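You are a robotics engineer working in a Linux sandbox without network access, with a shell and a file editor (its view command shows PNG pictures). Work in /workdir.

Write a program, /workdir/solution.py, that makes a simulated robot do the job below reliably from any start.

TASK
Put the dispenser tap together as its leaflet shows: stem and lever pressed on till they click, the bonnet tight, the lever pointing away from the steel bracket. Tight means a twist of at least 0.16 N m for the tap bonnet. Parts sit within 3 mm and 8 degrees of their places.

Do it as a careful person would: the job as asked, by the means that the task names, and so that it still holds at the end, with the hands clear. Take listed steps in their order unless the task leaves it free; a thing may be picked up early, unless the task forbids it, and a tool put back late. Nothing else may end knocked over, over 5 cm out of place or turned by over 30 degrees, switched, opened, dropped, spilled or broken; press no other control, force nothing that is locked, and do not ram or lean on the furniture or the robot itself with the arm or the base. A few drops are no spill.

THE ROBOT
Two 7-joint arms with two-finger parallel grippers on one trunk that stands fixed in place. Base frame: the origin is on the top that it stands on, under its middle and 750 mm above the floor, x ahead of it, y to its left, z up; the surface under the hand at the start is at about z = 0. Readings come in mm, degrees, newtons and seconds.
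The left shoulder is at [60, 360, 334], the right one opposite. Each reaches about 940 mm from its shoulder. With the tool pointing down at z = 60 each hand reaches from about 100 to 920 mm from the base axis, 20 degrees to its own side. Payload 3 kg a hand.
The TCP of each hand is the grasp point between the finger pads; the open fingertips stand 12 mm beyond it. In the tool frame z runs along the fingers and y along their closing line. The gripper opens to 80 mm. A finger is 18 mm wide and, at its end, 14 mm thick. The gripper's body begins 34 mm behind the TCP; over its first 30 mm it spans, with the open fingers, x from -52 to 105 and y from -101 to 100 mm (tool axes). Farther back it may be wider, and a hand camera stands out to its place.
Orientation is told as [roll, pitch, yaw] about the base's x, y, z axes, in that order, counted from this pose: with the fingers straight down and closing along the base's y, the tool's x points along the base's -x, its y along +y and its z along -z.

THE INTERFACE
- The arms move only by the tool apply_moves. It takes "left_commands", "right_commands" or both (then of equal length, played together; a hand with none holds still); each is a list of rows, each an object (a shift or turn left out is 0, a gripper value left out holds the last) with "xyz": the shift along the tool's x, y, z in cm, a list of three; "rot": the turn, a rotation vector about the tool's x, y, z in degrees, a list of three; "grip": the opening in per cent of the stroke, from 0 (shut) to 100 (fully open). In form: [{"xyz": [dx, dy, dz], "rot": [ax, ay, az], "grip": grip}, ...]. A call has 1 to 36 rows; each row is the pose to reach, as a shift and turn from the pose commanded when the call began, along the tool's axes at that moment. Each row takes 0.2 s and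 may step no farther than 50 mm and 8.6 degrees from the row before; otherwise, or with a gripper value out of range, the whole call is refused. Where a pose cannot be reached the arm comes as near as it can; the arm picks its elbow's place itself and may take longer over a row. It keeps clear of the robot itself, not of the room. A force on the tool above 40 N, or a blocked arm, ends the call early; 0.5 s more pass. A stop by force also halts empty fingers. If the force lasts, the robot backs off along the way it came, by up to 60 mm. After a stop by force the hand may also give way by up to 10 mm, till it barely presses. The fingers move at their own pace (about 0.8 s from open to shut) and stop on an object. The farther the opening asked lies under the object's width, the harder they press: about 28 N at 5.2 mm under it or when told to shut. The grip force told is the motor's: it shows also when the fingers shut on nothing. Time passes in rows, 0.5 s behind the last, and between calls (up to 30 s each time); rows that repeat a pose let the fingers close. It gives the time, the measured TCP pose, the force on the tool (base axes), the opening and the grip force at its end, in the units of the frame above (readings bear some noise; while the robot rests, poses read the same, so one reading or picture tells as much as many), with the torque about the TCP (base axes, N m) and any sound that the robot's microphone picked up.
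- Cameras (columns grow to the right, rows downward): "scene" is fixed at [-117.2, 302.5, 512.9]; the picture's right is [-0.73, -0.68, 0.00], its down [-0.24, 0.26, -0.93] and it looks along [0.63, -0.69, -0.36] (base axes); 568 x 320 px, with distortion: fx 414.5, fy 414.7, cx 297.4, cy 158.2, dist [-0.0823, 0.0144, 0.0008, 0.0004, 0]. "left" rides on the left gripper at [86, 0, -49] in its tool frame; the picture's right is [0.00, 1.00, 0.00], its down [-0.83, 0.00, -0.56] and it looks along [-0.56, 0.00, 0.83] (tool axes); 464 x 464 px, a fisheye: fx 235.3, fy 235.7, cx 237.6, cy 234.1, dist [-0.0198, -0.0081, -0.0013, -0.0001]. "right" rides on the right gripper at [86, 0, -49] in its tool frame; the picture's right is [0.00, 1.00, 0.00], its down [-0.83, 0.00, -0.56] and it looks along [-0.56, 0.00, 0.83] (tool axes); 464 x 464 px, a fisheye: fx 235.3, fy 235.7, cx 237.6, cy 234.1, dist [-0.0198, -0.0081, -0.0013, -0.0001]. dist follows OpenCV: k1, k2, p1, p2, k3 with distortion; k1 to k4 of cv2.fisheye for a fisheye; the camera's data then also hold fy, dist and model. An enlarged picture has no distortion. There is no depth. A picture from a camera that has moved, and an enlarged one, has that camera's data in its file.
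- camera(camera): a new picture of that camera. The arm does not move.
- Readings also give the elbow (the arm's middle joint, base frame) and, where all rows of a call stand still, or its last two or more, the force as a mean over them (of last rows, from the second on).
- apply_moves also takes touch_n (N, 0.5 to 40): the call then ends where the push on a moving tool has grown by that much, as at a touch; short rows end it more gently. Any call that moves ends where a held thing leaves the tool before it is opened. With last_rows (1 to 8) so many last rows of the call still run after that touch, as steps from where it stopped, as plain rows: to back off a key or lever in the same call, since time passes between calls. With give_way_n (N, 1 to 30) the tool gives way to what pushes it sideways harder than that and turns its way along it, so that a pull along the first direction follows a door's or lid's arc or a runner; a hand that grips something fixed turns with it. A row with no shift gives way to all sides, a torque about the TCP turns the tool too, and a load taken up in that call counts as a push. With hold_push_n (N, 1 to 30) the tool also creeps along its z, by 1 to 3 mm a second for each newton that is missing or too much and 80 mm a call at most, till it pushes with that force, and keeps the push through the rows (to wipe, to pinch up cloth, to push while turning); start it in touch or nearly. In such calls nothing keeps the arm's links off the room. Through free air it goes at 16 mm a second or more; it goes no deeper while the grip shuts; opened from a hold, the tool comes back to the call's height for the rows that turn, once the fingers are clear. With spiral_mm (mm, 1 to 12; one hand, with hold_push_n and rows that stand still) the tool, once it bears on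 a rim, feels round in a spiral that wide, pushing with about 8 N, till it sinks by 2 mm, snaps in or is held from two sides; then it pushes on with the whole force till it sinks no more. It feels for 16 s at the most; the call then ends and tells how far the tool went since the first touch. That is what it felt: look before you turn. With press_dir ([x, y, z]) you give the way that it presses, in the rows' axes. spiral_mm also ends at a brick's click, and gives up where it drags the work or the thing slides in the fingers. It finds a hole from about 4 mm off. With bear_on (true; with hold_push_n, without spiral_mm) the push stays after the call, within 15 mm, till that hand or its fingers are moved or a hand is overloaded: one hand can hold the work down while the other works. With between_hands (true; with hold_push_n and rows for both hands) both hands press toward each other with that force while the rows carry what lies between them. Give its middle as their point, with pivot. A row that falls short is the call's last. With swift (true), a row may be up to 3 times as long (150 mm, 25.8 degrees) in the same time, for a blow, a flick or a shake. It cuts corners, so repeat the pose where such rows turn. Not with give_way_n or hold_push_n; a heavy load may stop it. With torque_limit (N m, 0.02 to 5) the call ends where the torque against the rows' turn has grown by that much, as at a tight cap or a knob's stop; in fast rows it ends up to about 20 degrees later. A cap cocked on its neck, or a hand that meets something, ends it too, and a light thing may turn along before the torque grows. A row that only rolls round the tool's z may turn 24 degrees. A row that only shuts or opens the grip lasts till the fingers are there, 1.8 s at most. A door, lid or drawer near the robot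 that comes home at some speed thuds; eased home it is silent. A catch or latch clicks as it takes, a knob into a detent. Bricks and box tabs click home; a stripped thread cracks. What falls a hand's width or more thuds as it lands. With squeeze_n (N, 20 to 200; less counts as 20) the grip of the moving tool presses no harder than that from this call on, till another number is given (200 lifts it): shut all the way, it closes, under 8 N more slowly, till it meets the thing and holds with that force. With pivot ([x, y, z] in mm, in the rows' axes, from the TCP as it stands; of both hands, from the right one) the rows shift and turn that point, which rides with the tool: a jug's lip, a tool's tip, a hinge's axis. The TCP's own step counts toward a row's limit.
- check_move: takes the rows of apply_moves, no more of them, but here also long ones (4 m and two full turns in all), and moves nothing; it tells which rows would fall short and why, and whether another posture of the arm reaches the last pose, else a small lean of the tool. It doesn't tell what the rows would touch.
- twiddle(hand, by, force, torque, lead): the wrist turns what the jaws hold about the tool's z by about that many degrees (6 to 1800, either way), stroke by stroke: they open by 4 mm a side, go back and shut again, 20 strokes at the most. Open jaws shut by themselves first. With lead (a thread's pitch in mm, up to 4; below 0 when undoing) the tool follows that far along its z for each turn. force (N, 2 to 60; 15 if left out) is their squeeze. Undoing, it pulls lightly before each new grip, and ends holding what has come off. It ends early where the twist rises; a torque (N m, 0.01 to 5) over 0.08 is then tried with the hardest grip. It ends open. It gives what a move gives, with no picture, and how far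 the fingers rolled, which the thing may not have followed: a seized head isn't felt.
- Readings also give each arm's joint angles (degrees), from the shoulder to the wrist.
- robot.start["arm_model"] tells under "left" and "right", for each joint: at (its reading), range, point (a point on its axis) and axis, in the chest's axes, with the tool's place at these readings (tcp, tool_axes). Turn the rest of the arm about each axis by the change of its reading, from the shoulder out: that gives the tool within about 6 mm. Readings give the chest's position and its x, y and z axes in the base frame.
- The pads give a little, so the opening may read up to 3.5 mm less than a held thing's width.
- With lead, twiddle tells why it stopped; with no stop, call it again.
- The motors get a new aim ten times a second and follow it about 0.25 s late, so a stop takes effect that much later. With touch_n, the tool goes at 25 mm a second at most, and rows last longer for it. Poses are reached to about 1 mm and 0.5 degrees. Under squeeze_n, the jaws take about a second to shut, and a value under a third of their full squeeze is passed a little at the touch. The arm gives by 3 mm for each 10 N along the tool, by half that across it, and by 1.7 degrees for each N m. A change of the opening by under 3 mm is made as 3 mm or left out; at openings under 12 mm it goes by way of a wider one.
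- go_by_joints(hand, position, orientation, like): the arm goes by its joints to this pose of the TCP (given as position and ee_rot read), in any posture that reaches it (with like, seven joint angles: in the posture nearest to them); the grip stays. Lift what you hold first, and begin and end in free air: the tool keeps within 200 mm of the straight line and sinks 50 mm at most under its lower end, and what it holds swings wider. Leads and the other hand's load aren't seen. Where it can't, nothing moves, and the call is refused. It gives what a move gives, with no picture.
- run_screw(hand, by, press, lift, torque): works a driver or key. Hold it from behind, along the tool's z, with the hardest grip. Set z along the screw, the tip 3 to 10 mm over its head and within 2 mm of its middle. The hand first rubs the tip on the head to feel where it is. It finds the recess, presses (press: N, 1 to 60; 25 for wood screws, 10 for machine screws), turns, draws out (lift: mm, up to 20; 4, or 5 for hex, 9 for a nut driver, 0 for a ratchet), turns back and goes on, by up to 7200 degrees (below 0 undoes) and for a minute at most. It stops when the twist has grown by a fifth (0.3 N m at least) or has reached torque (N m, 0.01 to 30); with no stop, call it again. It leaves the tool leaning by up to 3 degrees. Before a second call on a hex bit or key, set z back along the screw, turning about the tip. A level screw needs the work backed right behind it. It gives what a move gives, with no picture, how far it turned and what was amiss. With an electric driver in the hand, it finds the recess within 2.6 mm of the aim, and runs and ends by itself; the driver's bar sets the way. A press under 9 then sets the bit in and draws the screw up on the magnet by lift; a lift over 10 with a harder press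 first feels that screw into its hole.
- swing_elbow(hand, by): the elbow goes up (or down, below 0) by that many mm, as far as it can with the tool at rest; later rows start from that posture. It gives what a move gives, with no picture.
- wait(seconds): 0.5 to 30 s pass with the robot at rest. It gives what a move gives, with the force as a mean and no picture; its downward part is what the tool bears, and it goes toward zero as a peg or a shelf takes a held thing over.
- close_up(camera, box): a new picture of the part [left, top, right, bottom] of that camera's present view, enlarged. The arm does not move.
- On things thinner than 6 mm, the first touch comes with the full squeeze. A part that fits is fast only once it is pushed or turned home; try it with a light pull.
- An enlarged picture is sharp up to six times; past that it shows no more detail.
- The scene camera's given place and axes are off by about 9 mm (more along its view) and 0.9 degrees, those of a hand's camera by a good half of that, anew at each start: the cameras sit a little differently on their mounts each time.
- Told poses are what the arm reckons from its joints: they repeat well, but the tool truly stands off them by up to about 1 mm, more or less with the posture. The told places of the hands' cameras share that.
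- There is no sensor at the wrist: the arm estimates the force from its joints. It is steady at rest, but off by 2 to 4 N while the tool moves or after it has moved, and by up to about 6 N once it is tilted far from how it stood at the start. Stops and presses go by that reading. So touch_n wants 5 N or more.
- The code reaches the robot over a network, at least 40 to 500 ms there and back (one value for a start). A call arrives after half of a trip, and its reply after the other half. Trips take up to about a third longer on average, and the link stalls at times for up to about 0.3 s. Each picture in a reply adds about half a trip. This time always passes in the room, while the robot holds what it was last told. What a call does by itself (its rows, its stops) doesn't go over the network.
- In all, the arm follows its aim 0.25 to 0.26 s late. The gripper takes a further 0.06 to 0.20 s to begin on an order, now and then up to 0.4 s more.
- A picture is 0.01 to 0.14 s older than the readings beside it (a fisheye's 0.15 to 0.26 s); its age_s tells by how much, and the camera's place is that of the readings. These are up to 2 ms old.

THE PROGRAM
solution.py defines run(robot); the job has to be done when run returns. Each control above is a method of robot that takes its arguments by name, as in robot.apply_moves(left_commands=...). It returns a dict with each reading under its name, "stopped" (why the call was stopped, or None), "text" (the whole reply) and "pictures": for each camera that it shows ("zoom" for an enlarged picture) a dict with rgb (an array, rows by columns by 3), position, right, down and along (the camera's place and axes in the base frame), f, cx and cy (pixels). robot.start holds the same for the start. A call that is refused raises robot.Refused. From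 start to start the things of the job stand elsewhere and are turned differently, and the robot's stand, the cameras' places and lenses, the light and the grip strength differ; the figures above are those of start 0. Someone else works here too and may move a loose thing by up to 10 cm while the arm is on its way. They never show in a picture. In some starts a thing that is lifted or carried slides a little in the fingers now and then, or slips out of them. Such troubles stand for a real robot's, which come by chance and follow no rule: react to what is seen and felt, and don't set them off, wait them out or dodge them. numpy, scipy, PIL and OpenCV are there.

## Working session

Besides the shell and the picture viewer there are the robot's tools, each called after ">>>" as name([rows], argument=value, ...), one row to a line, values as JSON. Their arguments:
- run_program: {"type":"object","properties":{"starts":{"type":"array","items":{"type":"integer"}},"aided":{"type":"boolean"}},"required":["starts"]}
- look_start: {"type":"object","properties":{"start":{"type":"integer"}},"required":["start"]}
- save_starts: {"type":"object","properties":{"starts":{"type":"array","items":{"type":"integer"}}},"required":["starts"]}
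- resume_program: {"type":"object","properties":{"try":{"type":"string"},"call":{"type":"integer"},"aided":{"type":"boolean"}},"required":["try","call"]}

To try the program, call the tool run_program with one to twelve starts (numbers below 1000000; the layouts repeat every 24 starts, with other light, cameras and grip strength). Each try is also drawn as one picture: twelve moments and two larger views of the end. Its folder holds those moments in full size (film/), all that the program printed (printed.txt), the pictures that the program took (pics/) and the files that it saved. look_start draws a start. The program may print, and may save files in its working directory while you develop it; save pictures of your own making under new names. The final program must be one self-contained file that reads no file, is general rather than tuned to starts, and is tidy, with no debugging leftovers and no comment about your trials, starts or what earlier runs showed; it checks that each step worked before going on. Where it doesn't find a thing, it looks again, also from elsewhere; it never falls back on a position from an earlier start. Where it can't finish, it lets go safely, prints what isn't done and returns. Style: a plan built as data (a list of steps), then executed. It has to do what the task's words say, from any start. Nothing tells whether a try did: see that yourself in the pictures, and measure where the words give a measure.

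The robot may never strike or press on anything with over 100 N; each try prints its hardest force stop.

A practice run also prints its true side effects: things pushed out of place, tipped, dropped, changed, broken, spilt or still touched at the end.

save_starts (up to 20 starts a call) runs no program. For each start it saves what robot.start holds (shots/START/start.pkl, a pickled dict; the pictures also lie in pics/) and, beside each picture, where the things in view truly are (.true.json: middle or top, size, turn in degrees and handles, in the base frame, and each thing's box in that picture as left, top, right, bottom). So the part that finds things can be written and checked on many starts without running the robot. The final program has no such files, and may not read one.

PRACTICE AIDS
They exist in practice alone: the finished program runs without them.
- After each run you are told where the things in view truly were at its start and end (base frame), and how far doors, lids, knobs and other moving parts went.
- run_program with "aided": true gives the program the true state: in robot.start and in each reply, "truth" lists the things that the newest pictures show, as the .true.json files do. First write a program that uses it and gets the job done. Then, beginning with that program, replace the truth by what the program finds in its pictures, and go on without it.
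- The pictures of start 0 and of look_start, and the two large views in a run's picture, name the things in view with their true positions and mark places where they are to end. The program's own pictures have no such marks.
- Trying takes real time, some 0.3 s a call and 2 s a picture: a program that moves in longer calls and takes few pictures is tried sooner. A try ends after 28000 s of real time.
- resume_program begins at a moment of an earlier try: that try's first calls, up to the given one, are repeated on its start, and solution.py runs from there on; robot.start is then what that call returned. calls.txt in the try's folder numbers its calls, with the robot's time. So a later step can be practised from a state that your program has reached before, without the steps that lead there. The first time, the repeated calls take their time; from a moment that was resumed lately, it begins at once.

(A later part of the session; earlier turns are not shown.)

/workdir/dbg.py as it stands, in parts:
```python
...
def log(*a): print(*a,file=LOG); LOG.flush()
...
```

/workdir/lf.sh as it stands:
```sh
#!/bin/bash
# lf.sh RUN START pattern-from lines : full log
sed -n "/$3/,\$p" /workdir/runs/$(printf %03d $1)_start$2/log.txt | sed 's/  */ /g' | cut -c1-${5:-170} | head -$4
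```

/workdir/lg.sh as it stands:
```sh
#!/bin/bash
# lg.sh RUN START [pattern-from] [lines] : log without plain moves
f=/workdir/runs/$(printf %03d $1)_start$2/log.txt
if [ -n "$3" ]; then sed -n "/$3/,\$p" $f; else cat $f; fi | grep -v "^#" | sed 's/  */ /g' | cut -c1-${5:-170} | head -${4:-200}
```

>>> run_program(starts=[72,73,74,75,76,77,78,79,80,81,82,94], aided=true)

```text
start 72: the program ran to its end; ended at 525 s after 403 calls; force stops 0; side effects: none; picture: runs/035_start72/film.png
truly, at the start (base frame, mm): seal cup middle [284.0, -540.0, 10.0], turned 161.0 degrees; tap spring middle [496.0, -467.0, 6.0], turned 37.0 degrees; valve stem middle [385.0, -584.0, 6.0], turned -176.0 degrees; tap bonnet middle [453.0, -408.0, 10.0], turned -152.0 degrees; blue tap lever middle [255.0, -455.0, 20.0], turned 144.0 degrees; mill spindle middle [403.0, -95.0, 68.0], turned -90.0 degrees; spring collar middle [403.0, -41.0, 18.0], turned -90.0 degrees; mill spring middle [403.0, 13.0, 20.0], turned -90.0 degrees; domed nut middle [346.0, -98.0, 23.0], turned -90.0 degrees; tap parts board middle [256.0, -394.0, 13.0], turned -69.0 degrees; thumb nut middle [346.0, -44.0, 21.0], turned -90.0 degrees; grind ring middle [406.0, 67.0, 21.0], turned -90.0 degrees; dispenser tap leaflet middle [637.0, -391.0, 133.0], turned -89.0 degrees; thumb nut middle [346.0, 9.0, 21.0], turned -90.0 degrees; mill parts board middle [348.0, -15.0, 11.0], turned -90.0 degrees; crank knob middle [290.0, -70.0, 29.0], turned -90.0 degrees
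truly, at the end (base frame, mm): tap spring middle [339.0, -314.0, 74.0], turned -90.0 degrees; tap bonnet middle [338.0, -315.0, 73.0], turned 146.0 degrees; blue tap lever middle [322.0, -315.0, 93.0], turned -89.0 degrees; mill spindle middle [403.0, -95.0, 68.0], turned -90.0 degrees; domed nut middle [346.0, -98.0, 23.0], turned -90.0 degrees; crank knob middle [290.0, -70.0, 29.0], turned -90.0 degrees; hand mill leaflet middle [642.0, 230.0, 133.0], turned -90.0 degrees; tap parts board middle [256.0, -394.0, 13.0], turned -69.0 degrees; thumb nut middle [346.0, -44.0, 21.0], turned -90.0 degrees; spring collar middle [403.0, -41.0, 18.0], turned -90.0 degrees; mill parts board middle [348.0, -15.0, 11.0], turned -90.0 degrees; thumb nut middle [346.0, 9.0, 21.0], turned -90.0 degrees; mill spring middle [403.0, 13.0, 20.0], turned -90.0 degrees; mill case middle [333.0, 200.0, 69.0], turned -90.0 degrees; dispenser tap leaflet middle [637.0, -391.0, 133.0], turned -89.0 degrees; mill crank middle [288.0, 31.0, 25.0], turned -90.0 degrees
The tap is assembled.

start 73: the program ran to its end; ended at 538 s after 408 calls; force stops 0; side effects: none; picture: runs/035_start73/film.png
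truly, at the start (base frame, mm): seal cup middle [273.0, -275.0, 10.0], turned 19.0 degrees; tap spring middle [411.0, -393.0, 6.0], turned 44.0 degrees; valve stem middle [441.0, -287.0, 6.0], turned 8.0 degrees; tap bonnet middle [435.0, -510.0, 10.0], turned -155.0 degrees; blue tap lever middle [353.0, -490.0, 19.0], turned 147.0 degrees; mill spindle middle [403.0, -95.0, 68.0], turned -90.0 degrees; tap parts board middle [322.0, -522.0, 13.0], turned -102.0 degrees; dispenser tap leaflet middle [607.0, -359.0, 133.0], turned -80.0 degrees; spring collar middle [403.0, -41.0, 18.0], turned -90.0 degrees; mill spring middle [403.0, 13.0, 20.0], turned -90.0 degrees; hand mill leaflet middle [642.0, 230.0, 133.0], turned -90.0 degrees; grind ring middle [406.0, 67.0, 21.0], turned -90.0 degrees; thumb nut middle [346.0, -44.0, 21.0], turned -90.0 degrees; domed nut middle [346.0, -98.0, 23.0], turned -90.0 degrees; thumb nut middle [346.0, 9.0, 21.0], turned -90.0 degrees; mill parts board middle [348.0, -15.0, 11.0], turned -90.0 degrees
truly, at the end (base frame, mm): tap spring middle [340.0, -315.0, 74.0], turned 13.0 degrees; valve stem middle [339.0, -315.0, 77.0], turned -88.0 degrees; tap bonnet middle [338.0, -315.0, 73.0], turned 79.0 degrees; blue tap lever middle [323.0, -315.0, 93.0], turned -90.0 degrees; mill spindle middle [403.0, -95.0, 68.0], turned -90.0 degrees; domed nut middle [346.0, -98.0, 23.0], turned -90.0 degrees; crank knob middle [290.0, -70.0, 29.0], turned -90.0 degrees; hand mill leaflet middle [642.0, 230.0, 133.0], turned -90.0 degrees; thumb nut middle [346.0, -44.0, 21.0], turned -90.0 degrees; spring collar middle [403.0, -41.0, 18.0], turned -90.0 degrees; dispenser tap leaflet middle [607.0, -359.0, 133.0], turned -80.0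 degrees; mill parts board middle [348.0, -15.0, 11.0], turned -90.0 degrees; thumb nut middle [346.0, 9.0, 21.0], turned -90.0 degrees; mill spring middle [403.0, 13.0, 20.0], turned -90.0 degrees; mill case middle [333.0, 200.0, 69.0], turned -90.0 degrees; mill crank middle [288.0, 31.0, 25.0], turned -90.0 degrees
The tap is assembled.

start 74: the program ran to its end; ended at 883 s after 587 calls; force stops 0; side effects: none; picture: runs/035_start74/film.png
truly, at the start (base frame, mm): seal cup middle [403.0, -654.0, 10.0], turned 50.0 degrees; tap spring middle [277.0, -517.0, 20.0], turned -104.0 degrees; valve stem middle [417.0, -605.0, 6.0], turned -13.0 degrees; tap bonnet middle [201.0, -624.0, 10.0], turned 72.0 degrees; blue tap lever middle [377.0, -427.0, 6.0], turned 136.0 degrees; dispenser tap leaflet middle [568.0, -400.0, 133.0], turned -83.0 degrees; mill spindle middle [353.0, -145.0, 68.0], turned -90.0 degrees; spring collar middle [353.0, -91.0, 18.0], turned -90.0 degrees; mill spring middle [353.0, -37.0, 20.0], turned -90.0 degrees; hand mill leaflet middle [592.0, 180.0, 133.0], turned -90.0 degrees; grind ring middle [356.0, 17.0, 21.0], turned -90.0 degrees; tap parts board middle [298.0, -545.0, 13.0], turned -90.0 degrees; thumb nut middle [296.0, -94.0, 21.0], turned -90.0 degrees; domed nut middle [296.0, -148.0, 23.0], turned -90.0 degrees; thumb nut middle [296.0, -41.0, 21.0], turned -90.0 degrees; mill parts board middle [298.0, -65.0, 11.0], turned -90.0 degrees
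truly, at the end (base frame, mm): valve stem middle [288.0, -365.0, 77.0], turned -102.0 degrees; tap bonnet middle [288.0, -365.0, 73.0], turned 100.0 degrees; blue tap lever middle [272.0, -365.0, 93.0], turned -90.0 degrees; mill spindle middle [353.0, -145.0, 68.0], turned -90.0 degrees; domed nut middle [296.0, -148.0, 23.0], turned -90.0 degrees; crank knob middle [240.0, -120.0, 29.0], turned -90.0 degrees; thumb nut middle [296.0, -94.0, 21.0], turned -90.0 degrees; spring collar middle [353.0, -91.0, 18.0], turned -90.0 degrees; hand mill leaflet middle [592.0, 180.0, 133.0], turned -90.0 degrees; mill parts board middle [298.0, -65.0, 11.0], turned -90.0 degrees; thumb nut middle [296.0, -41.0, 21.0], turned -90.0 degrees; dispenser tap leaflet middle [568.0, -400.0, 133.0], turned -83.0 degrees; mill spring middle [353.0, -37.0, 20.0], turned -90.0 degrees; mill crank middle [238.0, -19.0, 25.0], turned -90.0 degrees; grind ring middle [356.0, 17.0, 21.0], turned -90.0 degrees; cone burr middle [292.0, 15.0, 23.0], turned -90.0 degrees
The tap is assembled.

start 75: the program ran to its end; ended at 528 s after 365 calls; force stops 0; side effects: none; picture: runs/035_start75/film.png
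truly, at the start (base frame, mm): seal cup middle [236.0, -573.0, 10.0], turned 128.0 degrees; tap spring middle [455.0, -338.0, 6.0], turned 5.0 degrees; valve stem middle [269.0, -313.0, 6.0], turned -10.0 degrees; tap bonnet middle [454.0, -540.0, 10.0], turned 10.0 degrees; blue tap lever middle [337.0, -576.0, 11.0], turned -151.0 degrees; mill spindle middle [403.0, -95.0, 68.0], turned -90.0 degrees; dispenser tap leaflet middle [624.0, -409.0, 133.0], turned -86.0 degrees; mill spring middle [403.0, 13.0, 20.0], turned -90.0 degrees; spring collar middle [403.0, -41.0, 18.0], turned -90.0 degrees; grind ring middle [406.0, 67.0, 21.0], turned -90.0 degrees; tap parts board middle [348.0, -495.0, 13.0], turned -90.0 degrees; hand mill leaflet middle [642.0, 230.0, 133.0], turned -90.0 degrees; thumb nut middle [346.0, -44.0, 21.0], turned -90.0 degrees; thumb nut middle [346.0, 9.0, 21.0], turned -90.0 degrees; domed nut middle [346.0, -98.0, 23.0], turned -90.0 degrees; mill parts board middle [348.0, -15.0, 11.0], turned -90.0 degrees
truly, at the end (base frame, mm): tap spring middle [339.0, -313.0, 74.0], turned 13.0 degrees; valve stem middle [338.0, -314.0, 77.0], turned -80.0 degrees; tap bonnet middle [338.0, -315.0, 73.0], turned -169.0 degrees; blue tap lever middle [323.0, -314.0, 93.0], turned -90.0 degrees; mill spindle middle [403.0, -95.0, 68.0], turned -90.0 degrees; domed nut middle [346.0, -98.0, 23.0], turned -90.0 degrees; crank knob middle [290.0, -70.0, 29.0], turned -90.0 degrees; hand mill leaflet middle [642.0, 230.0, 133.0], turned -90.0 degrees; thumb nut middle [346.0, -44.0, 21.0], turned -90.0 degrees; spring collar middle [403.0, -41.0, 18.0], turned -90.0 degrees; mill parts board middle [348.0, -15.0, 11.0], turned -90.0 degrees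; thumb nut middle [346.0, 9.0, 21.0], turned -90.0 degrees; mill spring middle [403.0, 13.0, 20.0], turned -90.0 degrees; tap parts board middle [348.0, -495.0, 13.0], turned -90.0 degrees; dispenser tap leaflet middle [624.0, -409.0, 133.0], turned -86.0 degrees; mill case middle [333.0, 200.0, 69.0], turned -90.0 degrees
The tap is assembled.

start 76: the program ran to its end; ended at 726 s after 446 calls; force stops 0; side effects: none; picture: runs/035_start76/film.png
truly, at the start (base frame, mm): seal cup middle [462.0, -384.0, 10.0], turned 177.0 degrees; tap spring middle [324.0, -397.0, 20.0], turned -131.0 degrees; valve stem middle [441.0, -309.0, 6.0], turned 139.0 degrees; tap bonnet middle [246.0, -476.0, 10.0], turned -46.0 degrees; blue tap lever middle [349.0, -279.0, 6.0], turned 85.0 degrees; dispenser tap leaflet middle [599.0, -202.0, 133.0], turned -88.0 degrees; mill spindle middle [403.0, 5.0, 68.0], turned -90.0 degrees; tap parts board middle [348.0, -395.0, 13.0], turned -90.0 degrees; spring collar middle [403.0, 59.0, 18.0], turned -90.0 degrees; domed nut middle [346.0, 2.0, 23.0], turned -90.0 degrees; thumb nut middle [346.0, 56.0, 21.0], turned -90.0 degrees; mill spring middle [403.0, 113.0, 20.0], turned -90.0 degrees; crank knob middle [290.0, 30.0, 29.0], turned -90.0 degrees; mill parts board middle [348.0, 85.0, 11.0], turned -90.0 degrees; thumb nut middle [346.0, 109.0, 21.0], turned -90.0 degrees; grind ring middle [406.0, 167.0, 21.0], turned -90.0 degrees
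truly, at the end (base frame, mm): seal cup middle [338.0, -215.0, 56.0], turned -174.0 degrees; tap spring middle [337.0, -215.0, 74.0], turned -65.0 degrees; valve stem middle [338.0, -215.0, 77.0], turned -117.0 degrees; tap bonnet middle [338.0, -215.0, 73.0], turned 62.0 degrees; blue tap lever middle [323.0, -215.0, 93.0], turned -90.0 degrees; tap parts board middle [348.0, -395.0, 13.0], turned -90.0 degrees; dispenser tap leaflet middle [599.0, -202.0, 133.0], turned -88.0 degrees; hand mill leaflet middle [642.0, 330.0, 133.0], turned -90.0 degrees; mill spindle middle [403.0, 5.0, 68.0], turned -90.0 degrees; domed nut middle [346.0, 2.0, 23.0], turned -90.0 degrees; crank knob middle [290.0, 30.0, 29.0], turned -90.0 degrees; mill case middle [333.0, 300.0, 69.0], turned -90.0 degrees; grind ring middle [406.0, 167.0, 21.0], turned -90.0 degrees; mill spring middle [403.0, 113.0, 20.0], turned -90.0 degrees; thumb nut middle [346.0, 56.0, 21.0], turned -90.0 degrees; cone burr middle [342.0, 165.0, 23.0], turned -90.0 degrees
The tap is assembled.

start 77: the program ran to its end; ended at 573 s after 365 calls; force stops 0; side effects: none; picture: runs/035_start77/film.png
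truly, at the start (base frame, mm): seal cup middle [221.0, -234.0, 10.0], turned 31.0 degrees; tap spring middle [404.0, -395.0, 20.0], turned -43.0 degrees; valve stem middle [460.0, -273.0, 6.0], turned -112.0 degrees; tap bonnet middle [336.0, -285.0, 10.0], turned 108.0 degrees; blue tap lever middle [253.0, -473.0, 6.0], turned 115.0 degrees; mill spindle middle [403.0, 5.0, 68.0], turned -90.0 degrees; tap parts board middle [348.0, -395.0, 13.0], turned -90.0 degrees; dispenser tap leaflet middle [607.0, -305.0, 133.0], turned -90.0 degrees; spring collar middle [403.0, 59.0, 18.0], turned -90.0 degrees; domed nut middle [346.0, 2.0, 23.0], turned -90.0 degrees; mill spring middle [403.0, 113.0, 20.0], turned -90.0 degrees; thumb nut middle [346.0, 56.0, 21.0], turned -90.0 degrees; thumb nut middle [346.0, 109.0, 21.0], turned -90.0 degrees; grind ring middle [406.0, 167.0, 21.0], turned -90.0 degrees; mill parts board middle [348.0, 85.0, 11.0], turned -90.0 degrees; crank knob middle [290.0, 30.0, 29.0], turned -90.0 degrees
truly, at the end (base frame, mm): seal cup middle [338.0, -215.0, 56.0], turned -34.0 degrees; tap spring middle [339.0, -215.0, 74.0], turned -16.0 degrees; valve stem middle [338.0, -215.0, 77.0], turned -102.0 degrees; tap bonnet middle [338.0, -215.0, 73.0], turned 78.0 degrees; blue tap lever middle [323.0, -215.0, 93.0], turned -90.0 degrees; tap parts board middle [348.0, -395.0, 13.0], turned -90.0 degrees; dispenser tap leaflet middle [607.0, -305.0, 133.0], turned -90.0 degrees; hand mill leaflet middle [642.0, 330.0, 133.0], turned -90.0 degrees; mill spindle middle [403.0, 5.0, 68.0], turned -90.0 degrees; domed nut middle [346.0, 2.0, 23.0], turned -90.0 degrees; crank knob middle [290.0, 30.0, 29.0], turned -90.0 degrees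; mill case middle [333.0, 300.0, 69.0], turned -90.0 degrees; grind ring middle [406.0, 167.0, 21.0], turned -90.0 degrees; mill spring middle [403.0, 113.0, 20.0], turned -90.0 degrees; cone burr middle [342.0, 165.0, 23.0], turned -90.0 degrees; thumb nut middle [346.0, 56.0, 21.0], turned -90.0 degrees
The tap is assembled.

start 78: the program ran to its end; ended at 649 s after 437 calls; force stops 0; side effects: none; picture: runs/035_start78/film.png
truly, at the start (base frame, mm): seal cup middle [428.0, -368.0, 10.0], turned -47.0 degrees; tap spring middle [308.0, -507.0, 6.0], turned -3.0 degrees; valve stem middle [206.0, -550.0, 6.0], turned -94.0 degrees; tap bonnet middle [261.0, -473.0, 10.0], turned -82.0 degrees; blue tap lever middle [364.0, -639.0, 20.0], turned -66.0 degrees; grind ring middle [406.0, -33.0, 21.0], turned -90.0 degrees; tap parts board middle [387.0, -628.0, 13.0], turned -82.0 degrees; mill spindle middle [403.0, -195.0, 68.0], turned -90.0 degrees; mill spring middle [403.0, -87.0, 20.0], turned -90.0 degrees; hand mill leaflet middle [642.0, 130.0, 133.0], turned -90.0 degrees; cone burr middle [342.0, -35.0, 23.0], turned -90.0 degrees; spring collar middle [403.0, -141.0, 18.0], turned -90.0 degrees; thumb nut middle [346.0, -91.0, 21.0], turned -90.0 degrees; mill case middle [333.0, 100.0, 69.0], turned -90.0 degrees; dispenser tap leaflet middle [617.0, -472.0, 133.0], turned -98.0 degrees; thumb nut middle [346.0, -144.0, 21.0], turned -90.0 degrees
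truly, at the end (base frame, mm): seal cup middle [339.0, -415.0, 56.0], turned 90.0 degrees; tap spring middle [339.0, -415.0, 74.0], turned 72.0 degrees; tap bonnet middle [338.0, -415.0, 73.0], turned -31.0 degrees; blue tap lever middle [323.0, -415.0, 93.0], turned -90.0 degrees; mill spindle middle [403.0, -195.0, 68.0], turned -90.0 degrees; domed nut middle [346.0, -198.0, 23.0], turned -90.0 degrees; crank knob middle [290.0, -170.0, 29.0], turned -90.0 degrees; thumb nut middle [346.0, -144.0, 21.0], turned -90.0 degrees; spring collar middle [403.0, -141.0, 18.0], turned -90.0 degrees; thumb nut middle [346.0, -91.0, 21.0], turned -90.0 degrees; mill parts board middle [348.0, -115.0, 11.0], turned -90.0 degrees; mill spring middle [403.0, -87.0, 20.0], turned -90.0 degrees; mill crank middle [288.0, -69.0, 25.0], turned -90.0 degrees; cone burr middle [342.0, -35.0, 23.0], turned -90.0 degrees; hand mill leaflet middle [642.0, 130.0, 133.0], turned -90.0 degrees; grind ring middle [406.0, -33.0, 21.0], turned -90.0 degrees
The tap is assembled.

start 79: the program ran to its end; ended at 823 s after 553 calls; force stops 0; side effects: none; picture: runs/035_start79/film.png
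truly, at the start (base frame, mm): seal cup middle [420.0, -335.0, 10.0], turned 109.0 degrees; tap spring middle [440.0, -430.0, 6.0], turned -51.0 degrees; valve stem middle [337.0, -489.0, 6.0], turned 18.0 degrees; tap bonnet middle [414.0, -283.0, 10.0], turned 1.0 degrees; blue tap lever middle [245.0, -448.0, 6.0], turned -140.0 degrees; tap parts board middle [348.0, -395.0, 13.0], turned -90.0 degrees; dispenser tap leaflet middle [608.0, -225.0, 133.0], turned -100.0 degrees; mill spindle middle [403.0, 5.0, 68.0], turned -90.0 degrees; spring collar middle [403.0, 59.0, 18.0], turned -90.0 degrees; domed nut middle [346.0, 2.0, 23.0], turned -90.0 degrees; mill spring middle [403.0, 113.0, 20.0], turned -90.0 degrees; thumb nut middle [346.0, 56.0, 21.0], turned -90.0 degrees; crank knob middle [290.0, 30.0, 29.0], turned -90.0 degrees; thumb nut middle [346.0, 109.0, 21.0], turned -90.0 degrees; mill parts board middle [348.0, 85.0, 11.0], turned -90.0 degrees; grind ring middle [406.0, 167.0, 21.0], turned -90.0 degrees
truly, at the end (base frame, mm): seal cup middle [338.0, -214.0, 56.0], turned 121.0 degrees; tap spring middle [337.0, -215.0, 74.0], turned -28.0 degrees; valve stem middle [338.0, -214.0, 77.0], turned -32.0 degrees; tap bonnet middle [338.0, -215.0, 73.0], turned -6.0 degrees; blue tap lever middle [323.0, -214.0, 93.0], turned -89.0 degrees; tap parts board middle [348.0, -394.0, 13.0], turned -90.0 degrees; dispenser tap leaflet middle [608.0, -225.0, 133.0], turned -100.0 degrees; hand mill leaflet middle [642.0, 330.0, 133.0], turned -90.0 degrees; mill spindle middle [403.0, 5.0, 68.0], turned -90.0 degrees; domed nut middle [346.0, 2.0, 23.0], turned -90.0 degrees; crank knob middle [290.0, 30.0, 29.0], turned -90.0 degrees; mill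 case middle [333.0, 300.0, 69.0], turned -90.0 degrees; grind ring middle [406.0, 167.0, 21.0], turned -90.0 degrees; mill spring middle [403.0, 113.0, 20.0], turned -90.0 degrees; thumb nut middle [346.0, 56.0, 21.0], turned -90.0 degrees; cone burr middle [342.0, 165.0, 23.0], turned -90.0 degrees
The tap is assembled.

start 80: the program ran to its end; ended at 593 s after 421 calls; force stops 0; side effects: none; picture: runs/035_start80/film.png
truly, at the start (base frame, mm): seal cup middle [218.0, -575.0, 10.0], turned -53.0 degrees; tap spring middle [513.0, -416.0, 6.0], turned 151.0 degrees; valve stem middle [435.0, -292.0, 6.0], turned 148.0 degrees; tap bonnet middle [294.0, -358.0, 10.0], turned 75.0 degrees; blue tap lever middle [374.0, -502.0, 20.0], turned 19.0 degrees; mill spindle middle [403.0, -95.0, 68.0], turned -90.0 degrees; spring collar middle [403.0, -41.0, 18.0], turned -90.0 degrees; mill spring middle [403.0, 13.0, 20.0], turned -90.0 degrees; grind ring middle [406.0, 67.0, 21.0], turned -90.0 degrees; thumb nut middle [346.0, -44.0, 21.0], turned -90.0 degrees; domed nut middle [346.0, -98.0, 23.0], turned -90.0 degrees; thumb nut middle [346.0, 9.0, 21.0], turned -90.0 degrees; mill parts board middle [348.0, -15.0, 11.0], turned -90.0 degrees; tap parts board middle [348.0, -495.0, 13.0], turned -90.0 degrees; cone burr middle [342.0, 65.0, 23.0], turned -90.0 degrees; hand mill leaflet middle [642.0, 230.0, 133.0], turned -90.0 degrees
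truly, at the end (base frame, mm): tap spring middle [337.0, -315.0, 74.0], turned 81.0 degrees; valve stem middle [339.0, -315.0, 77.0], turned -104.0 degrees; tap bonnet middle [338.0, -315.0, 73.0], turned 44.0 degrees; blue tap lever middle [323.0, -315.0, 93.0], turned -90.0 degrees; mill spindle middle [403.0, -95.0, 68.0], turned -90.0 degrees; domed nut middle [346.0, -98.0, 23.0], turned -90.0 degrees; crank knob middle [290.0, -70.0, 29.0], turned -90.0 degrees; hand mill leaflet middle [642.0, 230.0, 133.0], turned -90.0 degrees; thumb nut middle [346.0, -44.0, 21.0], turned -90.0 degrees; spring collar middle [403.0, -41.0, 18.0], turned -90.0 degrees; mill parts board middle [348.0, -15.0, 11.0], turned -90.0 degrees; thumb nut middle [346.0, 9.0, 21.0], turned -90.0 degrees; mill spring middle [403.0, 13.0, 20.0], turned -90.0 degrees; tap parts board middle [348.0, -495.0, 13.0], turned -90.0 degrees; mill case middle [333.0, 200.0, 69.0], turned -90.0 degrees; mill crank middle [288.0, 31.0, 25.0], turned -90.0 degrees
The tap is assembled.

start 81: the program ran to its end; ended at 666 s after 404 calls; force stops 0; side effects: none; picture: runs/035_start81/film.png
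truly, at the start (base frame, mm): seal cup middle [447.0, -576.0, 10.0], turned -83.0 degrees; tap spring middle [268.0, -531.0, 20.0], turned -52.0 degrees; valve stem middle [458.0, -460.0, 6.0], turned 1.0 degrees; tap bonnet middle [178.0, -600.0, 10.0], turned 75.0 degrees; blue tap lever middle [321.0, -579.0, 16.0], turned 80.0 degrees; dispenser tap leaflet middle [635.0, -456.0, 133.0], turned -92.0 degrees; mill spindle middle [403.0, -195.0, 68.0], turned -90.0 degrees; hand mill leaflet middle [642.0, 130.0, 133.0], turned -90.0 degrees; mill spring middle [403.0, -87.0, 20.0], turned -90.0 degrees; spring collar middle [403.0, -141.0, 18.0], turned -90.0 degrees; grind ring middle [406.0, -33.0, 21.0], turned -90.0 degrees; tap parts board middle [256.0, -581.0, 13.0], turned -73.0 degrees; thumb nut middle [346.0, -91.0, 21.0], turned -90.0 degrees; thumb nut middle [346.0, -144.0, 21.0], turned -90.0 degrees; domed nut middle [346.0, -198.0, 23.0], turned -90.0 degrees; mill parts board middle [348.0, -115.0, 11.0], turned -90.0 degrees
truly, at the end (base frame, mm): seal cup middle [339.0, -415.0, 56.0], turned 119.0 degrees; valve stem middle [338.0, -415.0, 77.0], turned -131.0 degrees; tap bonnet middle [338.0, -415.0, 73.0], turned -67.0 degrees; blue tap lever middle [323.0, -415.0, 93.0], turned -90.0 degrees; mill spindle middle [403.0, -195.0, 68.0], turned -90.0 degrees; domed nut middle [346.0, -198.0, 23.0], turned -90.0 degrees; crank knob middle [290.0, -170.0, 29.0], turned -90.0 degrees; thumb nut middle [346.0, -144.0, 21.0], turned -90.0 degrees; spring collar middle [403.0, -141.0, 18.0], turned -90.0 degrees; thumb nut middle [346.0, -91.0, 21.0], turned -90.0 degrees; mill parts board middle [348.0, -115.0, 11.0], turned -90.0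 degrees; mill spring middle [403.0, -87.0, 20.0], turned -90.0 degrees; mill crank middle [288.0, -69.0, 25.0], turned -90.0 degrees; cone burr middle [342.0, -35.0, 23.0], turned -90.0 degrees; hand mill leaflet middle [642.0, 130.0, 133.0], turned -90.0 degrees; grind ring middle [406.0, -33.0, 21.0], turned -90.0 degrees
The tap is assembled.

start 82: the program ran to its end; ended at 918 s after 587 calls; force stops 0; side effects: none; picture: runs/035_start82/film.png
truly, at the start (base frame, mm): seal cup middle [298.0, -503.0, 10.0], turned 128.0 degrees; tap spring middle [318.0, -339.0, 20.0], turned -43.0 degrees; valve stem middle [157.0, -232.0, 6.0], turned 133.0 degrees; tap bonnet middle [235.0, -441.0, 10.0], turned 28.0 degrees; blue tap lever middle [420.0, -439.0, 6.0], turned 169.0 degrees; dispenser tap leaflet middle [581.0, -241.0, 133.0], turned -82.0 degrees; mill spindle middle [403.0, 5.0, 68.0], turned -90.0 degrees; tap parts board middle [357.0, -377.0, 13.0], turned -99.0 degrees; spring collar middle [403.0, 59.0, 18.0], turned -90.0 degrees; domed nut middle [346.0, 2.0, 23.0], turned -90.0 degrees; thumb nut middle [346.0, 56.0, 21.0], turned -90.0 degrees; mill spring middle [403.0, 113.0, 20.0], turned -90.0 degrees; crank knob middle [290.0, 30.0, 29.0], turned -90.0 degrees; mill parts board middle [348.0, 85.0, 11.0], turned -90.0 degrees; thumb nut middle [346.0, 109.0, 21.0], turned -90.0 degrees; grind ring middle [406.0, 167.0, 21.0], turned -90.0 degrees
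truly, at the end (base frame, mm): seal cup middle [338.0, -215.0, 56.0], turned -153.0 degrees; tap spring middle [338.0, -215.0, 74.0], turned -90.0 degrees; tap bonnet middle [338.0, -215.0, 73.0], turned 51.0 degrees; blue tap lever middle [322.0, -215.0, 93.0], turned -90.0 degrees; dispenser tap leaflet middle [581.0, -241.0, 133.0], turned -82.0 degrees; tap parts board middle [357.0, -377.0, 13.0], turned -99.0 degrees; hand mill leaflet middle [642.0, 330.0, 133.0], turned -90.0 degrees; mill spindle middle [403.0, 5.0, 68.0], turned -90.0 degrees; domed nut middle [346.0, 2.0, 23.0], turned -90.0 degrees; crank knob middle [290.0, 30.0, 29.0], turned -90.0 degrees; mill case middle [333.0, 300.0, 69.0], turned -90.0 degrees; grind ring middle [406.0, 167.0, 21.0], turned -90.0 degrees; mill spring middle [403.0, 113.0, 20.0], turned -90.0 degrees; thumb nut middle [346.0, 56.0, 21.0], turned -90.0 degrees; cone burr middle [342.0, 165.0, 23.0], turned -90.0 degrees; spring collar middle [403.0, 59.0, 18.0], turned -90.0 degrees
The tap is assembled.

start 94: the program ran to its end; ended at 751 s after 574 calls; force stops 0; side effects: none; picture: runs/035_start94/film.png
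truly, at the start (base frame, mm): seal cup middle [425.0, -309.0, 10.0], turned 1.0 degrees; tap spring middle [420.0, -616.0, 6.0], turned 156.0 degrees; valve stem middle [437.0, -502.0, 6.0], turned -36.0 degrees; tap bonnet middle [270.0, -608.0, 10.0], turned -149.0 degrees; blue tap lever middle [327.0, -357.0, 7.0], turned 154.0 degrees; mill spindle middle [403.0, -95.0, 68.0], turned -90.0 degrees; dispenser tap leaflet middle [577.0, -336.0, 133.0], turned -86.0 degrees; tap parts board middle [348.0, -495.0, 13.0], turned -90.0 degrees; spring collar middle [403.0, -41.0, 18.0], turned -90.0 degrees; mill spring middle [403.0, 13.0, 20.0], turned -90.0 degrees; domed nut middle [346.0, -98.0, 23.0], turned -90.0 degrees; thumb nut middle [346.0, -44.0, 21.0], turned -90.0 degrees; grind ring middle [406.0, 67.0, 21.0], turned -90.0 degrees; thumb nut middle [346.0, 9.0, 21.0], turned -90.0 degrees; mill parts board middle [348.0, -15.0, 11.0], turned -90.0 degrees; crank knob middle [290.0, -70.0, 29.0], turned -90.0 degrees
truly, at the end (base frame, mm): seal cup middle [339.0, -315.0, 56.0], turned -108.0 degrees; tap spring middle [337.0, -315.0, 74.0], turned 123.0 degrees; valve stem middle [339.0, -315.0, 77.0], turned -124.0 degrees; tap bonnet middle [338.0, -315.0, 73.0], turned -90.0 degrees; blue tap lever middle [323.0, -315.0, 93.0], turned -91.0 degrees; mill spindle middle [403.0, -95.0, 68.0], turned -90.0 degrees; domed nut middle [346.0, -98.0, 23.0], turned -90.0 degrees; crank knob middle [290.0, -70.0, 29.0], turned -90.0 degrees; dispenser tap leaflet middle [577.0, -336.0, 133.0], turned -86.0 degrees; hand mill leaflet middle [642.0, 230.0, 133.0], turned -90.0 degrees; thumb nut middle [346.0, -44.0, 21.0], turned -90.0 degrees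; spring collar middle [403.0, -41.0, 18.0], turned -90.0 degrees; mill parts board middle [348.0, -15.0, 11.0], turned -90.0 degrees; thumb nut middle [346.0, 9.0, 21.0], turned -90.0 degrees; mill spring middle [403.0, 13.0, 20.0], turned -90.0 degrees; tap parts board middle [342.0, -494.0, 13.0], turned -91.0 degrees
The tap is assembled.
```

```bash
cd /workdir; cat > tb.sh <<'EOF'
#!/bin/bash
# tb.sh RUN : troubles per start
for d in /workdir/runs/$(printf %03d $1)_start*; do f=$d/log.txt
echo "== ${d##*start} picks $(grep -c '^PICK' $f) rough $(grep -c ' rough ' $f) laid $(grep -c '^LAY_DOWN' $f) sunk $(grep -c '^SUNK' $f) refused $(grep -c '^REFUSED' $f) tw $(grep '^TWIST' $f | tail -2 | cut -c6- | tr -d '\n') $(grep '^END' $f)"
grep -h "^While\|CRASH\|thud\|passed its limit\|blocked\|changed by as much" $f | sed 's/  */ /g; s/While trying to //; s/\[[-0-9,]*\] F.*STOP//' | cut -c1-150
done
EOF
chmod +x tb.sh; ./tb.sh 35
```

```text
== 72 picks 6 rough 0 laid 1 sunk 7 refused 2 tw  0.45 0.35 END call 401 cpu 46
== 73 picks 7 rough 0 laid 1 sunk 7 refused 7 tw  0.43 0.38 END call 401 cpu 60
== 74 picks 13 rough 2 laid 5 sunk 7 refused 1 tw  0.45 0.49 END call 586 cpu 220
put the seal cup into the body: the seal cup is not where it was
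#122 t156 ap 3 tou=7 [ 432.7 -515.6 20.5]  stopped in row 3 : the force on the tool changed by as much as was ask 
put the lever on the stem, pointing away from the bracket: the arm was stopped on its way
put the lever on the stem, pointing away from the bracket: the lever is not in the fingers
== 75 picks 5 rough 0 laid 0 sunk 7 refused 1 tw  0.53 0.72 END call 364 cpu 41
== 76 picks 7 rough 0 laid 2 sunk 7 refused 2 tw  0.44 0.46 END call 444 cpu 86
#386 t638 ap 3 tou=7 [ 240. -133.9 17. ]  stopped in row 3 : the force on the tool changed by as much as was ask 
== 77 picks 5 rough 0 laid 0 sunk 7 refused 0 tw  0.35 0.71 END call 365 cpu 41
== 78 picks 5 rough 0 laid 0 sunk 7 refused 1 tw  0.38 0.29 END call 436 cpu 34
== 79 picks 9 rough 2 laid 4 sunk 7 refused 1 tw  0.41 0.29 END call 552 cpu 116
#93 t149 go [461.4 -68.9 171.3]  stopped : the held thing left the tool; the commanded pose is now the heard: thud
put the stem into the seal cup: the arm was stopped on its way
put the stem into the seal cup: the stem is not in the fingers
#171 t281 go [ 322.9 -144.4 129.8]  stopped : the held thing left the tool; the commanded pose is now the heard: thud
put the stem into the seal cup: the arm was stopped on its way
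put the stem into the seal cup: the stem is not in the fingers
#505 t756 ap 4 tou=7 [432.7 -96.2 28.3]  stopped in row 4 : the force on the tool changed by as much as was ask 
#506 t758 ap 3 tou=7 [432.8 -96.2 28.3]  stopped in row 3 : the force on the tool changed by as much as was ask 
== 80 picks 6 rough 0 laid 0 sunk 7 refused 1 tw  0.45 0.46 END call 420 cpu 54
put the spring over the stem: the spring is not where it was
== 81 picks 6 rough 0 laid 1 sunk 7 refused 0 tw  0.26 0.31 END call 404 cpu 90
== 82 picks 14 rough 2 laid 1 sunk 7 refused 5 tw  0.50 0.56 END call 582 cpu 240
put the spring over the stem: the spring is not where it was
#217 t353 go [ 346.2 -229.4 130.3]  stopped : the held thing left the tool; the commanded pose is now the heard: thud
put the spring over the stem: the arm was stopped on its way
put the spring over the stem: the spring is not in the fingers
== 94 picks 11 rough 1 laid 3 sunk 7 refused 6 tw  0.30 0.67 END call 568 cpu 128
#91 t124 go [ 457.7 -432.6 145. ]  stopped : the held thing left the tool; the commanded pose is now the heard: thud
put the stem into the seal cup: the arm was stopped on its way
put the stem into the seal cup: the stem is not in the fingers
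#283 t388 go [ 290.2 -517.7 126.1]  stopped : the arm was blocked (arm near the robot's body); the command 
put the bonnet on the body: the arm was stopped on its way
put the lever on the stem, pointing away from the bracket: the arm cannot get there
put the lever on the stem, pointing away from the bracket: the lever is not in the fingers
```

```bash
cd /workdir && ./lf.sh 35 94 "STEP put the stem into" 22 175 | grep -v "ap . tou"; echo; ./lg.sh 35 79 "STEP put the stem into" 36 175 | grep -v "^ [blsv][a-z ]* mid.*TRUE\|look"; grep -B7 "thud" runs/035_start79/log.txt | grep "^#" | sed 's/  */ /g' | cut -c1-130
```

```text
STEP put the stem into the seal cup call 74 cpu 23
PICK stem cost 36 point [-1.9 -0. 19.2] w 39.359904240982885 rough pitch 172 lean 0 goal [ 437.6 -500.9 15. ] open 50.5 q [ 24. 18. -37. 152. 38. 17. -48.] 56s
#75 t96 ap 2 [ 339.5 -311.6 107.5] F [-0.6 -0.8 0.4] 0.04 op 50.8 0 
#76 t98 go [ 409.3 -388.8 145. ] [71,-15,-62,162,101,-12,-21] F [-0.4 0. 0.4] -0.05 op 50.8 0 dev 2 
#77 t100 go [ 421.7 -406.1 139. ] [34,-7,-28,168,62,-5,-30] F [-1. 1.8 0.9] -0.07 op 50.8 0 dev 1 
#78 t101 go [ 437.8 -500.7 60. ] [23,17,-36,152,36,17,-47] F [-1.4 2.1 -0.8] 0.1 op 50.8 0 dev 1 
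#79 t102 ap 2 [ 437.9 -500.9 59.8] F [-0.9 2. -1.5] 0.1 op 50.8 0 
 o6 look stem mid [ 437.8 -502.5 6.1] tilt 98.4 az -90 yaw 90.2 sup 0.86 TRUE [437.0, -502.0, 6.0] tilt 98
#81 t104 ap 4 [ 437.5 -501.4 37.1] F [-0.5 -0.9 1.5] 0.14 op 50.8 0 
 o7 look stem mid [ 437.6 -502.3 6. ] tilt 98.4 az -90 yaw 89.1 sup 0.79 TRUE [437.0, -502.0, 6.0] tilt 98
#86 t110 ap 2 [ 438.2 -501.7 14.6] F [-1.7 1. 0.7] 0.05 op 37.6 43 
 o8 held stem mid [ 438.1 -501.7 6.7] tilt 97.2 az -90 yaw 89.0 sup 0.88 point [0.1 0. 5.9] moved [-0.5 0. -0.7] [ 1.3 -0.1 -0.6] TRUE [438.0, -502.0, 7.0] tilt 97
#88 t113 ap 9 [ 438. -501.6 59.4] F [ 0.1 2.2 -2. ] 0.01 op 37.6 44 
LAY_DOWN call 88
#89 t121 go [ 444.6 -499.8 123.8] [35,2,-54,155,5,23,-26] F [ 0.7 0.5 -0.8] -0.05 op 37.6 44 dev 2 
#90 t122 go [ 420.8 -493. 144.6] [40,-12,-65,158,-23,29,-5] F [-1. -0.5 0.1] 0.11 op 37.6 44 dev 3 
#91 t124 go [ 457.7 -432.6 145. ] [44,-7,-58,158,-46,22,9] F [-0.1 0.3 -0.9] 0.02 op 0.0 34 dev 15 STOP stopped : the held thing left the tool; the commanded pose is now the h
While trying to put the stem into the seal cup: the arm was stopped on its way
LAY_DOWN call 91

STEP put the stem into the seal cup call 72 cpu 16
PICK stem cost 47 point [-3.2 -7.9 25.3] w 31.780315010761846 rough pitch -126 lean 12 goal [ 339.8 -496.7 15.2] open 48.1 q [-13. 20. 8. 146. 133. -20. -42.] 62s
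 o8 held stem mid [ 337.4 -489. 7.9] tilt 98.7 az -27 yaw 151.8 sup 0.79 point [-0.5 -0. 5.5] moved [-0.6 -0. -1.7] [ 0.1 0.2 -0.7] TRUE [337.0, -489.0, 7.0] tilt 98
LAY_DOWN call 89
While trying to put the stem into the seal cup: the arm was stopped on its way
LAY_DOWN call 93
While trying to put the stem into the seal cup: the stem is not in the fingers
SURVEY tap [ 338.3 -214.2 0.2] board [ 348.1 -393.8 -0.5] 
PICK stem cost 38 point [-3. -0.3 14.7] w 15.048009680237026 rough pitch -109 lean 10 goal [451.2 -77.4 16.7] open 44.7 q [-28. 39. 54. 137. -49. 27. -48.] 23s
 o11 held stem mid [448.8 -70.8 7.5] tilt 98.9 az 113 yaw -64.5 sup 0.64 point [-0.3 0. 4.9] moved [-0.2 0. -1.4] [0.7 0.5 2. ] TRUE [449.0, -71.0, 7.0] tilt 99
LAY_DOWN call 138
 o12 held stem mid [ 220.2 -154.6 49. ] tilt 100.4 az -1 yaw -178.6 sup 0.84 point [-0. -0.2 6.9] moved [ 0.3 -0.2 2. ] [0.3 1.5 0.8] TRUE [223.0, -155.0, 48.0] tilt 100
LET_GO call 152
PICK stem cost 10 point [ 0. 0. 27.] w 7 pitch 90 lean 8 goal [ 228.6 -154.1 14.2] open 17.0 q [ 58. 21. -20. 146. -148. -24. 8.] 3s
 o15 held stem mid [ 222. -154.3 7. ] tilt 98.2 az -0 yaw 1.3 sup 0.77 point [-0.3 -0. 8. ] moved [-0.6 -0. -0.9] [ 0. 0.2 -0.1] TRUE [223.0, -155.0, 7.0] tilt 98
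While trying to put the stem into the seal cup: the arm was stopped on its way
While trying to put the stem into the seal cup: the stem is not in the fingers
SURVEY tap [ 338.3 -214.2 0.2] board [ 348.4 -393.5 -0.9] 
PICK stem cost 10 point [ 0. 0. 27.] w 7 pitch 90 lean 8 goal [ 429.7 -114.2 14.2] open 20.6 q [-28. 31. 50. 145. -44. 21. -55.] 2s
 o18 held stem mid [ 425.5 -104.5 6.9] tilt 98.5 az -65 yaw -64.6 sup 0.80 point [-0.4 -0. 8.4] moved [-0.5 -0. -0.7] [ 0. 0.1 -0. ] TRUE [426.0, -106.0, 6.0] tilt 98
#87 t125 ap 2 [ 339.7 -497.2 15.4] F [ 1.5 -0.5 -2.1] 0.04 op 30.2 29 
#89 t129 ap 9 [ 341.4 -488.2 58.9] F [ 0.7 -1.3 -0.8] -0.04 op 30.2 29 
#90 t143 go [ 384.4 -465.6 67.7] [-5,18,12,155,96,-22,-20] F [ 0.6 -0.7 -0.5] -0.02 op 30.2 28 dev 1 
#91 t145 go [ 423.3 -379.2 70.6] [6,16,12,162,63,-22,-2] F [ 0.8 0.8 -0.9] -0.15 op 30.2 30 dev 1 
#92 t147 go [ 503.2 -223.6 122.4] [16,13,6,159,18,-22,13] F [-0.2 -0.7 -0.6] -0.17 op 30.2 28 dev 0 
#93 t149 go [461.4 -68.9 171.3] [26,9,2,156,-26,-23,28] F [ 0.5 -0.2 -0.3] -0.04 op 0.0 22 dev 1 STOP stopped : the held thing lef
#165 t271 ap 5 tou=7 [ 230.9 -154. 25. ] F [ 1.9 -0.9 -0.5] 0.05 op 16.5 0 
#166 t272 ap 4 tou=7 [ 230.9 -153.7 19.1] F [-0.3 -1.2 0.8] 0.0 op 16.5 0 
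#167 t274 ap 3 tou=7 [ 230.8 -154.3 13.9] F [-0.8 -1.5 0. ] 0.0 op 16.5 0 
#168 t275 ap 2 [ 230.8 -154.3 13.9] F [-0.8 -1.5 0. ] 0.0 op 5.7 29 
#170 t279 ap 9 [ 230.9 -154.9 57.7] F [ 0.1 -0.5 -2.5] -0.04 op 5.7 29 
#171 t281 go [ 322.9 -144.4 129.8] [48,-2,-26,159,-116,-7,8] F [-0.7 -0.3 -0.2] -0.18 op 0.0 23 dev 18 STOP stopped : the held thi
```

```bash
cd /workdir && ls && wc -l src/* && cat mk.sh
```

```text
__pycache__
ba.py
ba2.py
bd.py
coil.py
dbg.py
dev.py
e1.py
ed.py
ex1.py
ex2.py
ex3.py
ex4.py
ex5.py
ex6.py
ex7.py
ex8.py
ex9.py
exl.py
exlib.py
f13.py
geo.py
lf.sh
lg.sh
lib0.py
mk.sh
mont.py
ov.py
p_ref.py
padfit.py
padfit2.py
pics
runs
shapefit.py
shots
solution.py
src
src_v1
src_v2
st.py
start0
t1.py
t10.py
t11.py
t12.py
t13.py
t13b.py
t14.py
t15.py
t16.py
t17.py
t18.py
t19.py
t2.py
t20.py
t21.py
t22.py
t23.py
t24.py
t3.py
t4.py
t5.py
t6.py
t7.py
t8.py
t9.py
tab.py
tb.sh
tdrag.py
tprobe.py
v
   179 src/a_core.py
   152 src/b_models.py
   186 src/c_vision.py
    86 src/d_kinematics.py
    96 src/e_collision.py
    93 src/g_arm.py
    69 src/h_eye.py
   419 src/i_survey.py
   391 src/j_plan.py
   411 src/k_hand.py
    37 src/l_job.py
  2119 total
#!/bin/bash
# mk.sh [extra files]: builds solution.py
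cd /workdir; cat src/[a-z]_*.py "$@" > solution.py; python3 -m py_compile solution.py
```

```bash
cd /workdir && cat src/l_job.py
```

```text
# ---------------------------------------------------------------- the job

PLAN = (
    ("move the left hand out of the way", Worker.park_left_hand),
    ("find the tap and its parts", Worker.first_survey),
    ("put the seal cup into the body", Worker.put_in, CUP),
    ("put the stem into the seal cup", Worker.put_in, STEM),
    ("press the stem till it clicks", Worker.press_home, STEM),
    ("put the spring over the stem", Worker.put_in, SPRING),
    ("put the bonnet on the body", Worker.put_in, BONNET),
    ("screw the bonnet tight", Worker.screw_down, BONNET),
    ("put the lever on the stem, pointing away from the bracket", Worker.put_in, LEVER),
    ("press the lever till it clicks", Worker.press_home, LEVER),
)
LAST_STEP = ("take the hand away", Worker.withdraw)
ATTEMPTS = 10


def carry_out(worker, aim, action, *things):
    """Tries a step till it works or the attempts are spent; tells which."""
    for _ in range(ATTEMPTS):
        try:
            action(worker, *things)
            return True
        except (Failed, worker.robot.Refused) as trouble:
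            print(f"While trying to {aim}: {trouble}")
    return False


def run(robot):
    worker = Worker(robot)
    left = list(itertools.dropwhile(lambda step: carry_out(worker, *step), PLAN))
    if not carry_out(worker, *LAST_STEP):
        left.append(LAST_STEP)
    print("Not done: " + "; ".join(step[0] for step in left) if left else "The tap is assembled.")
```

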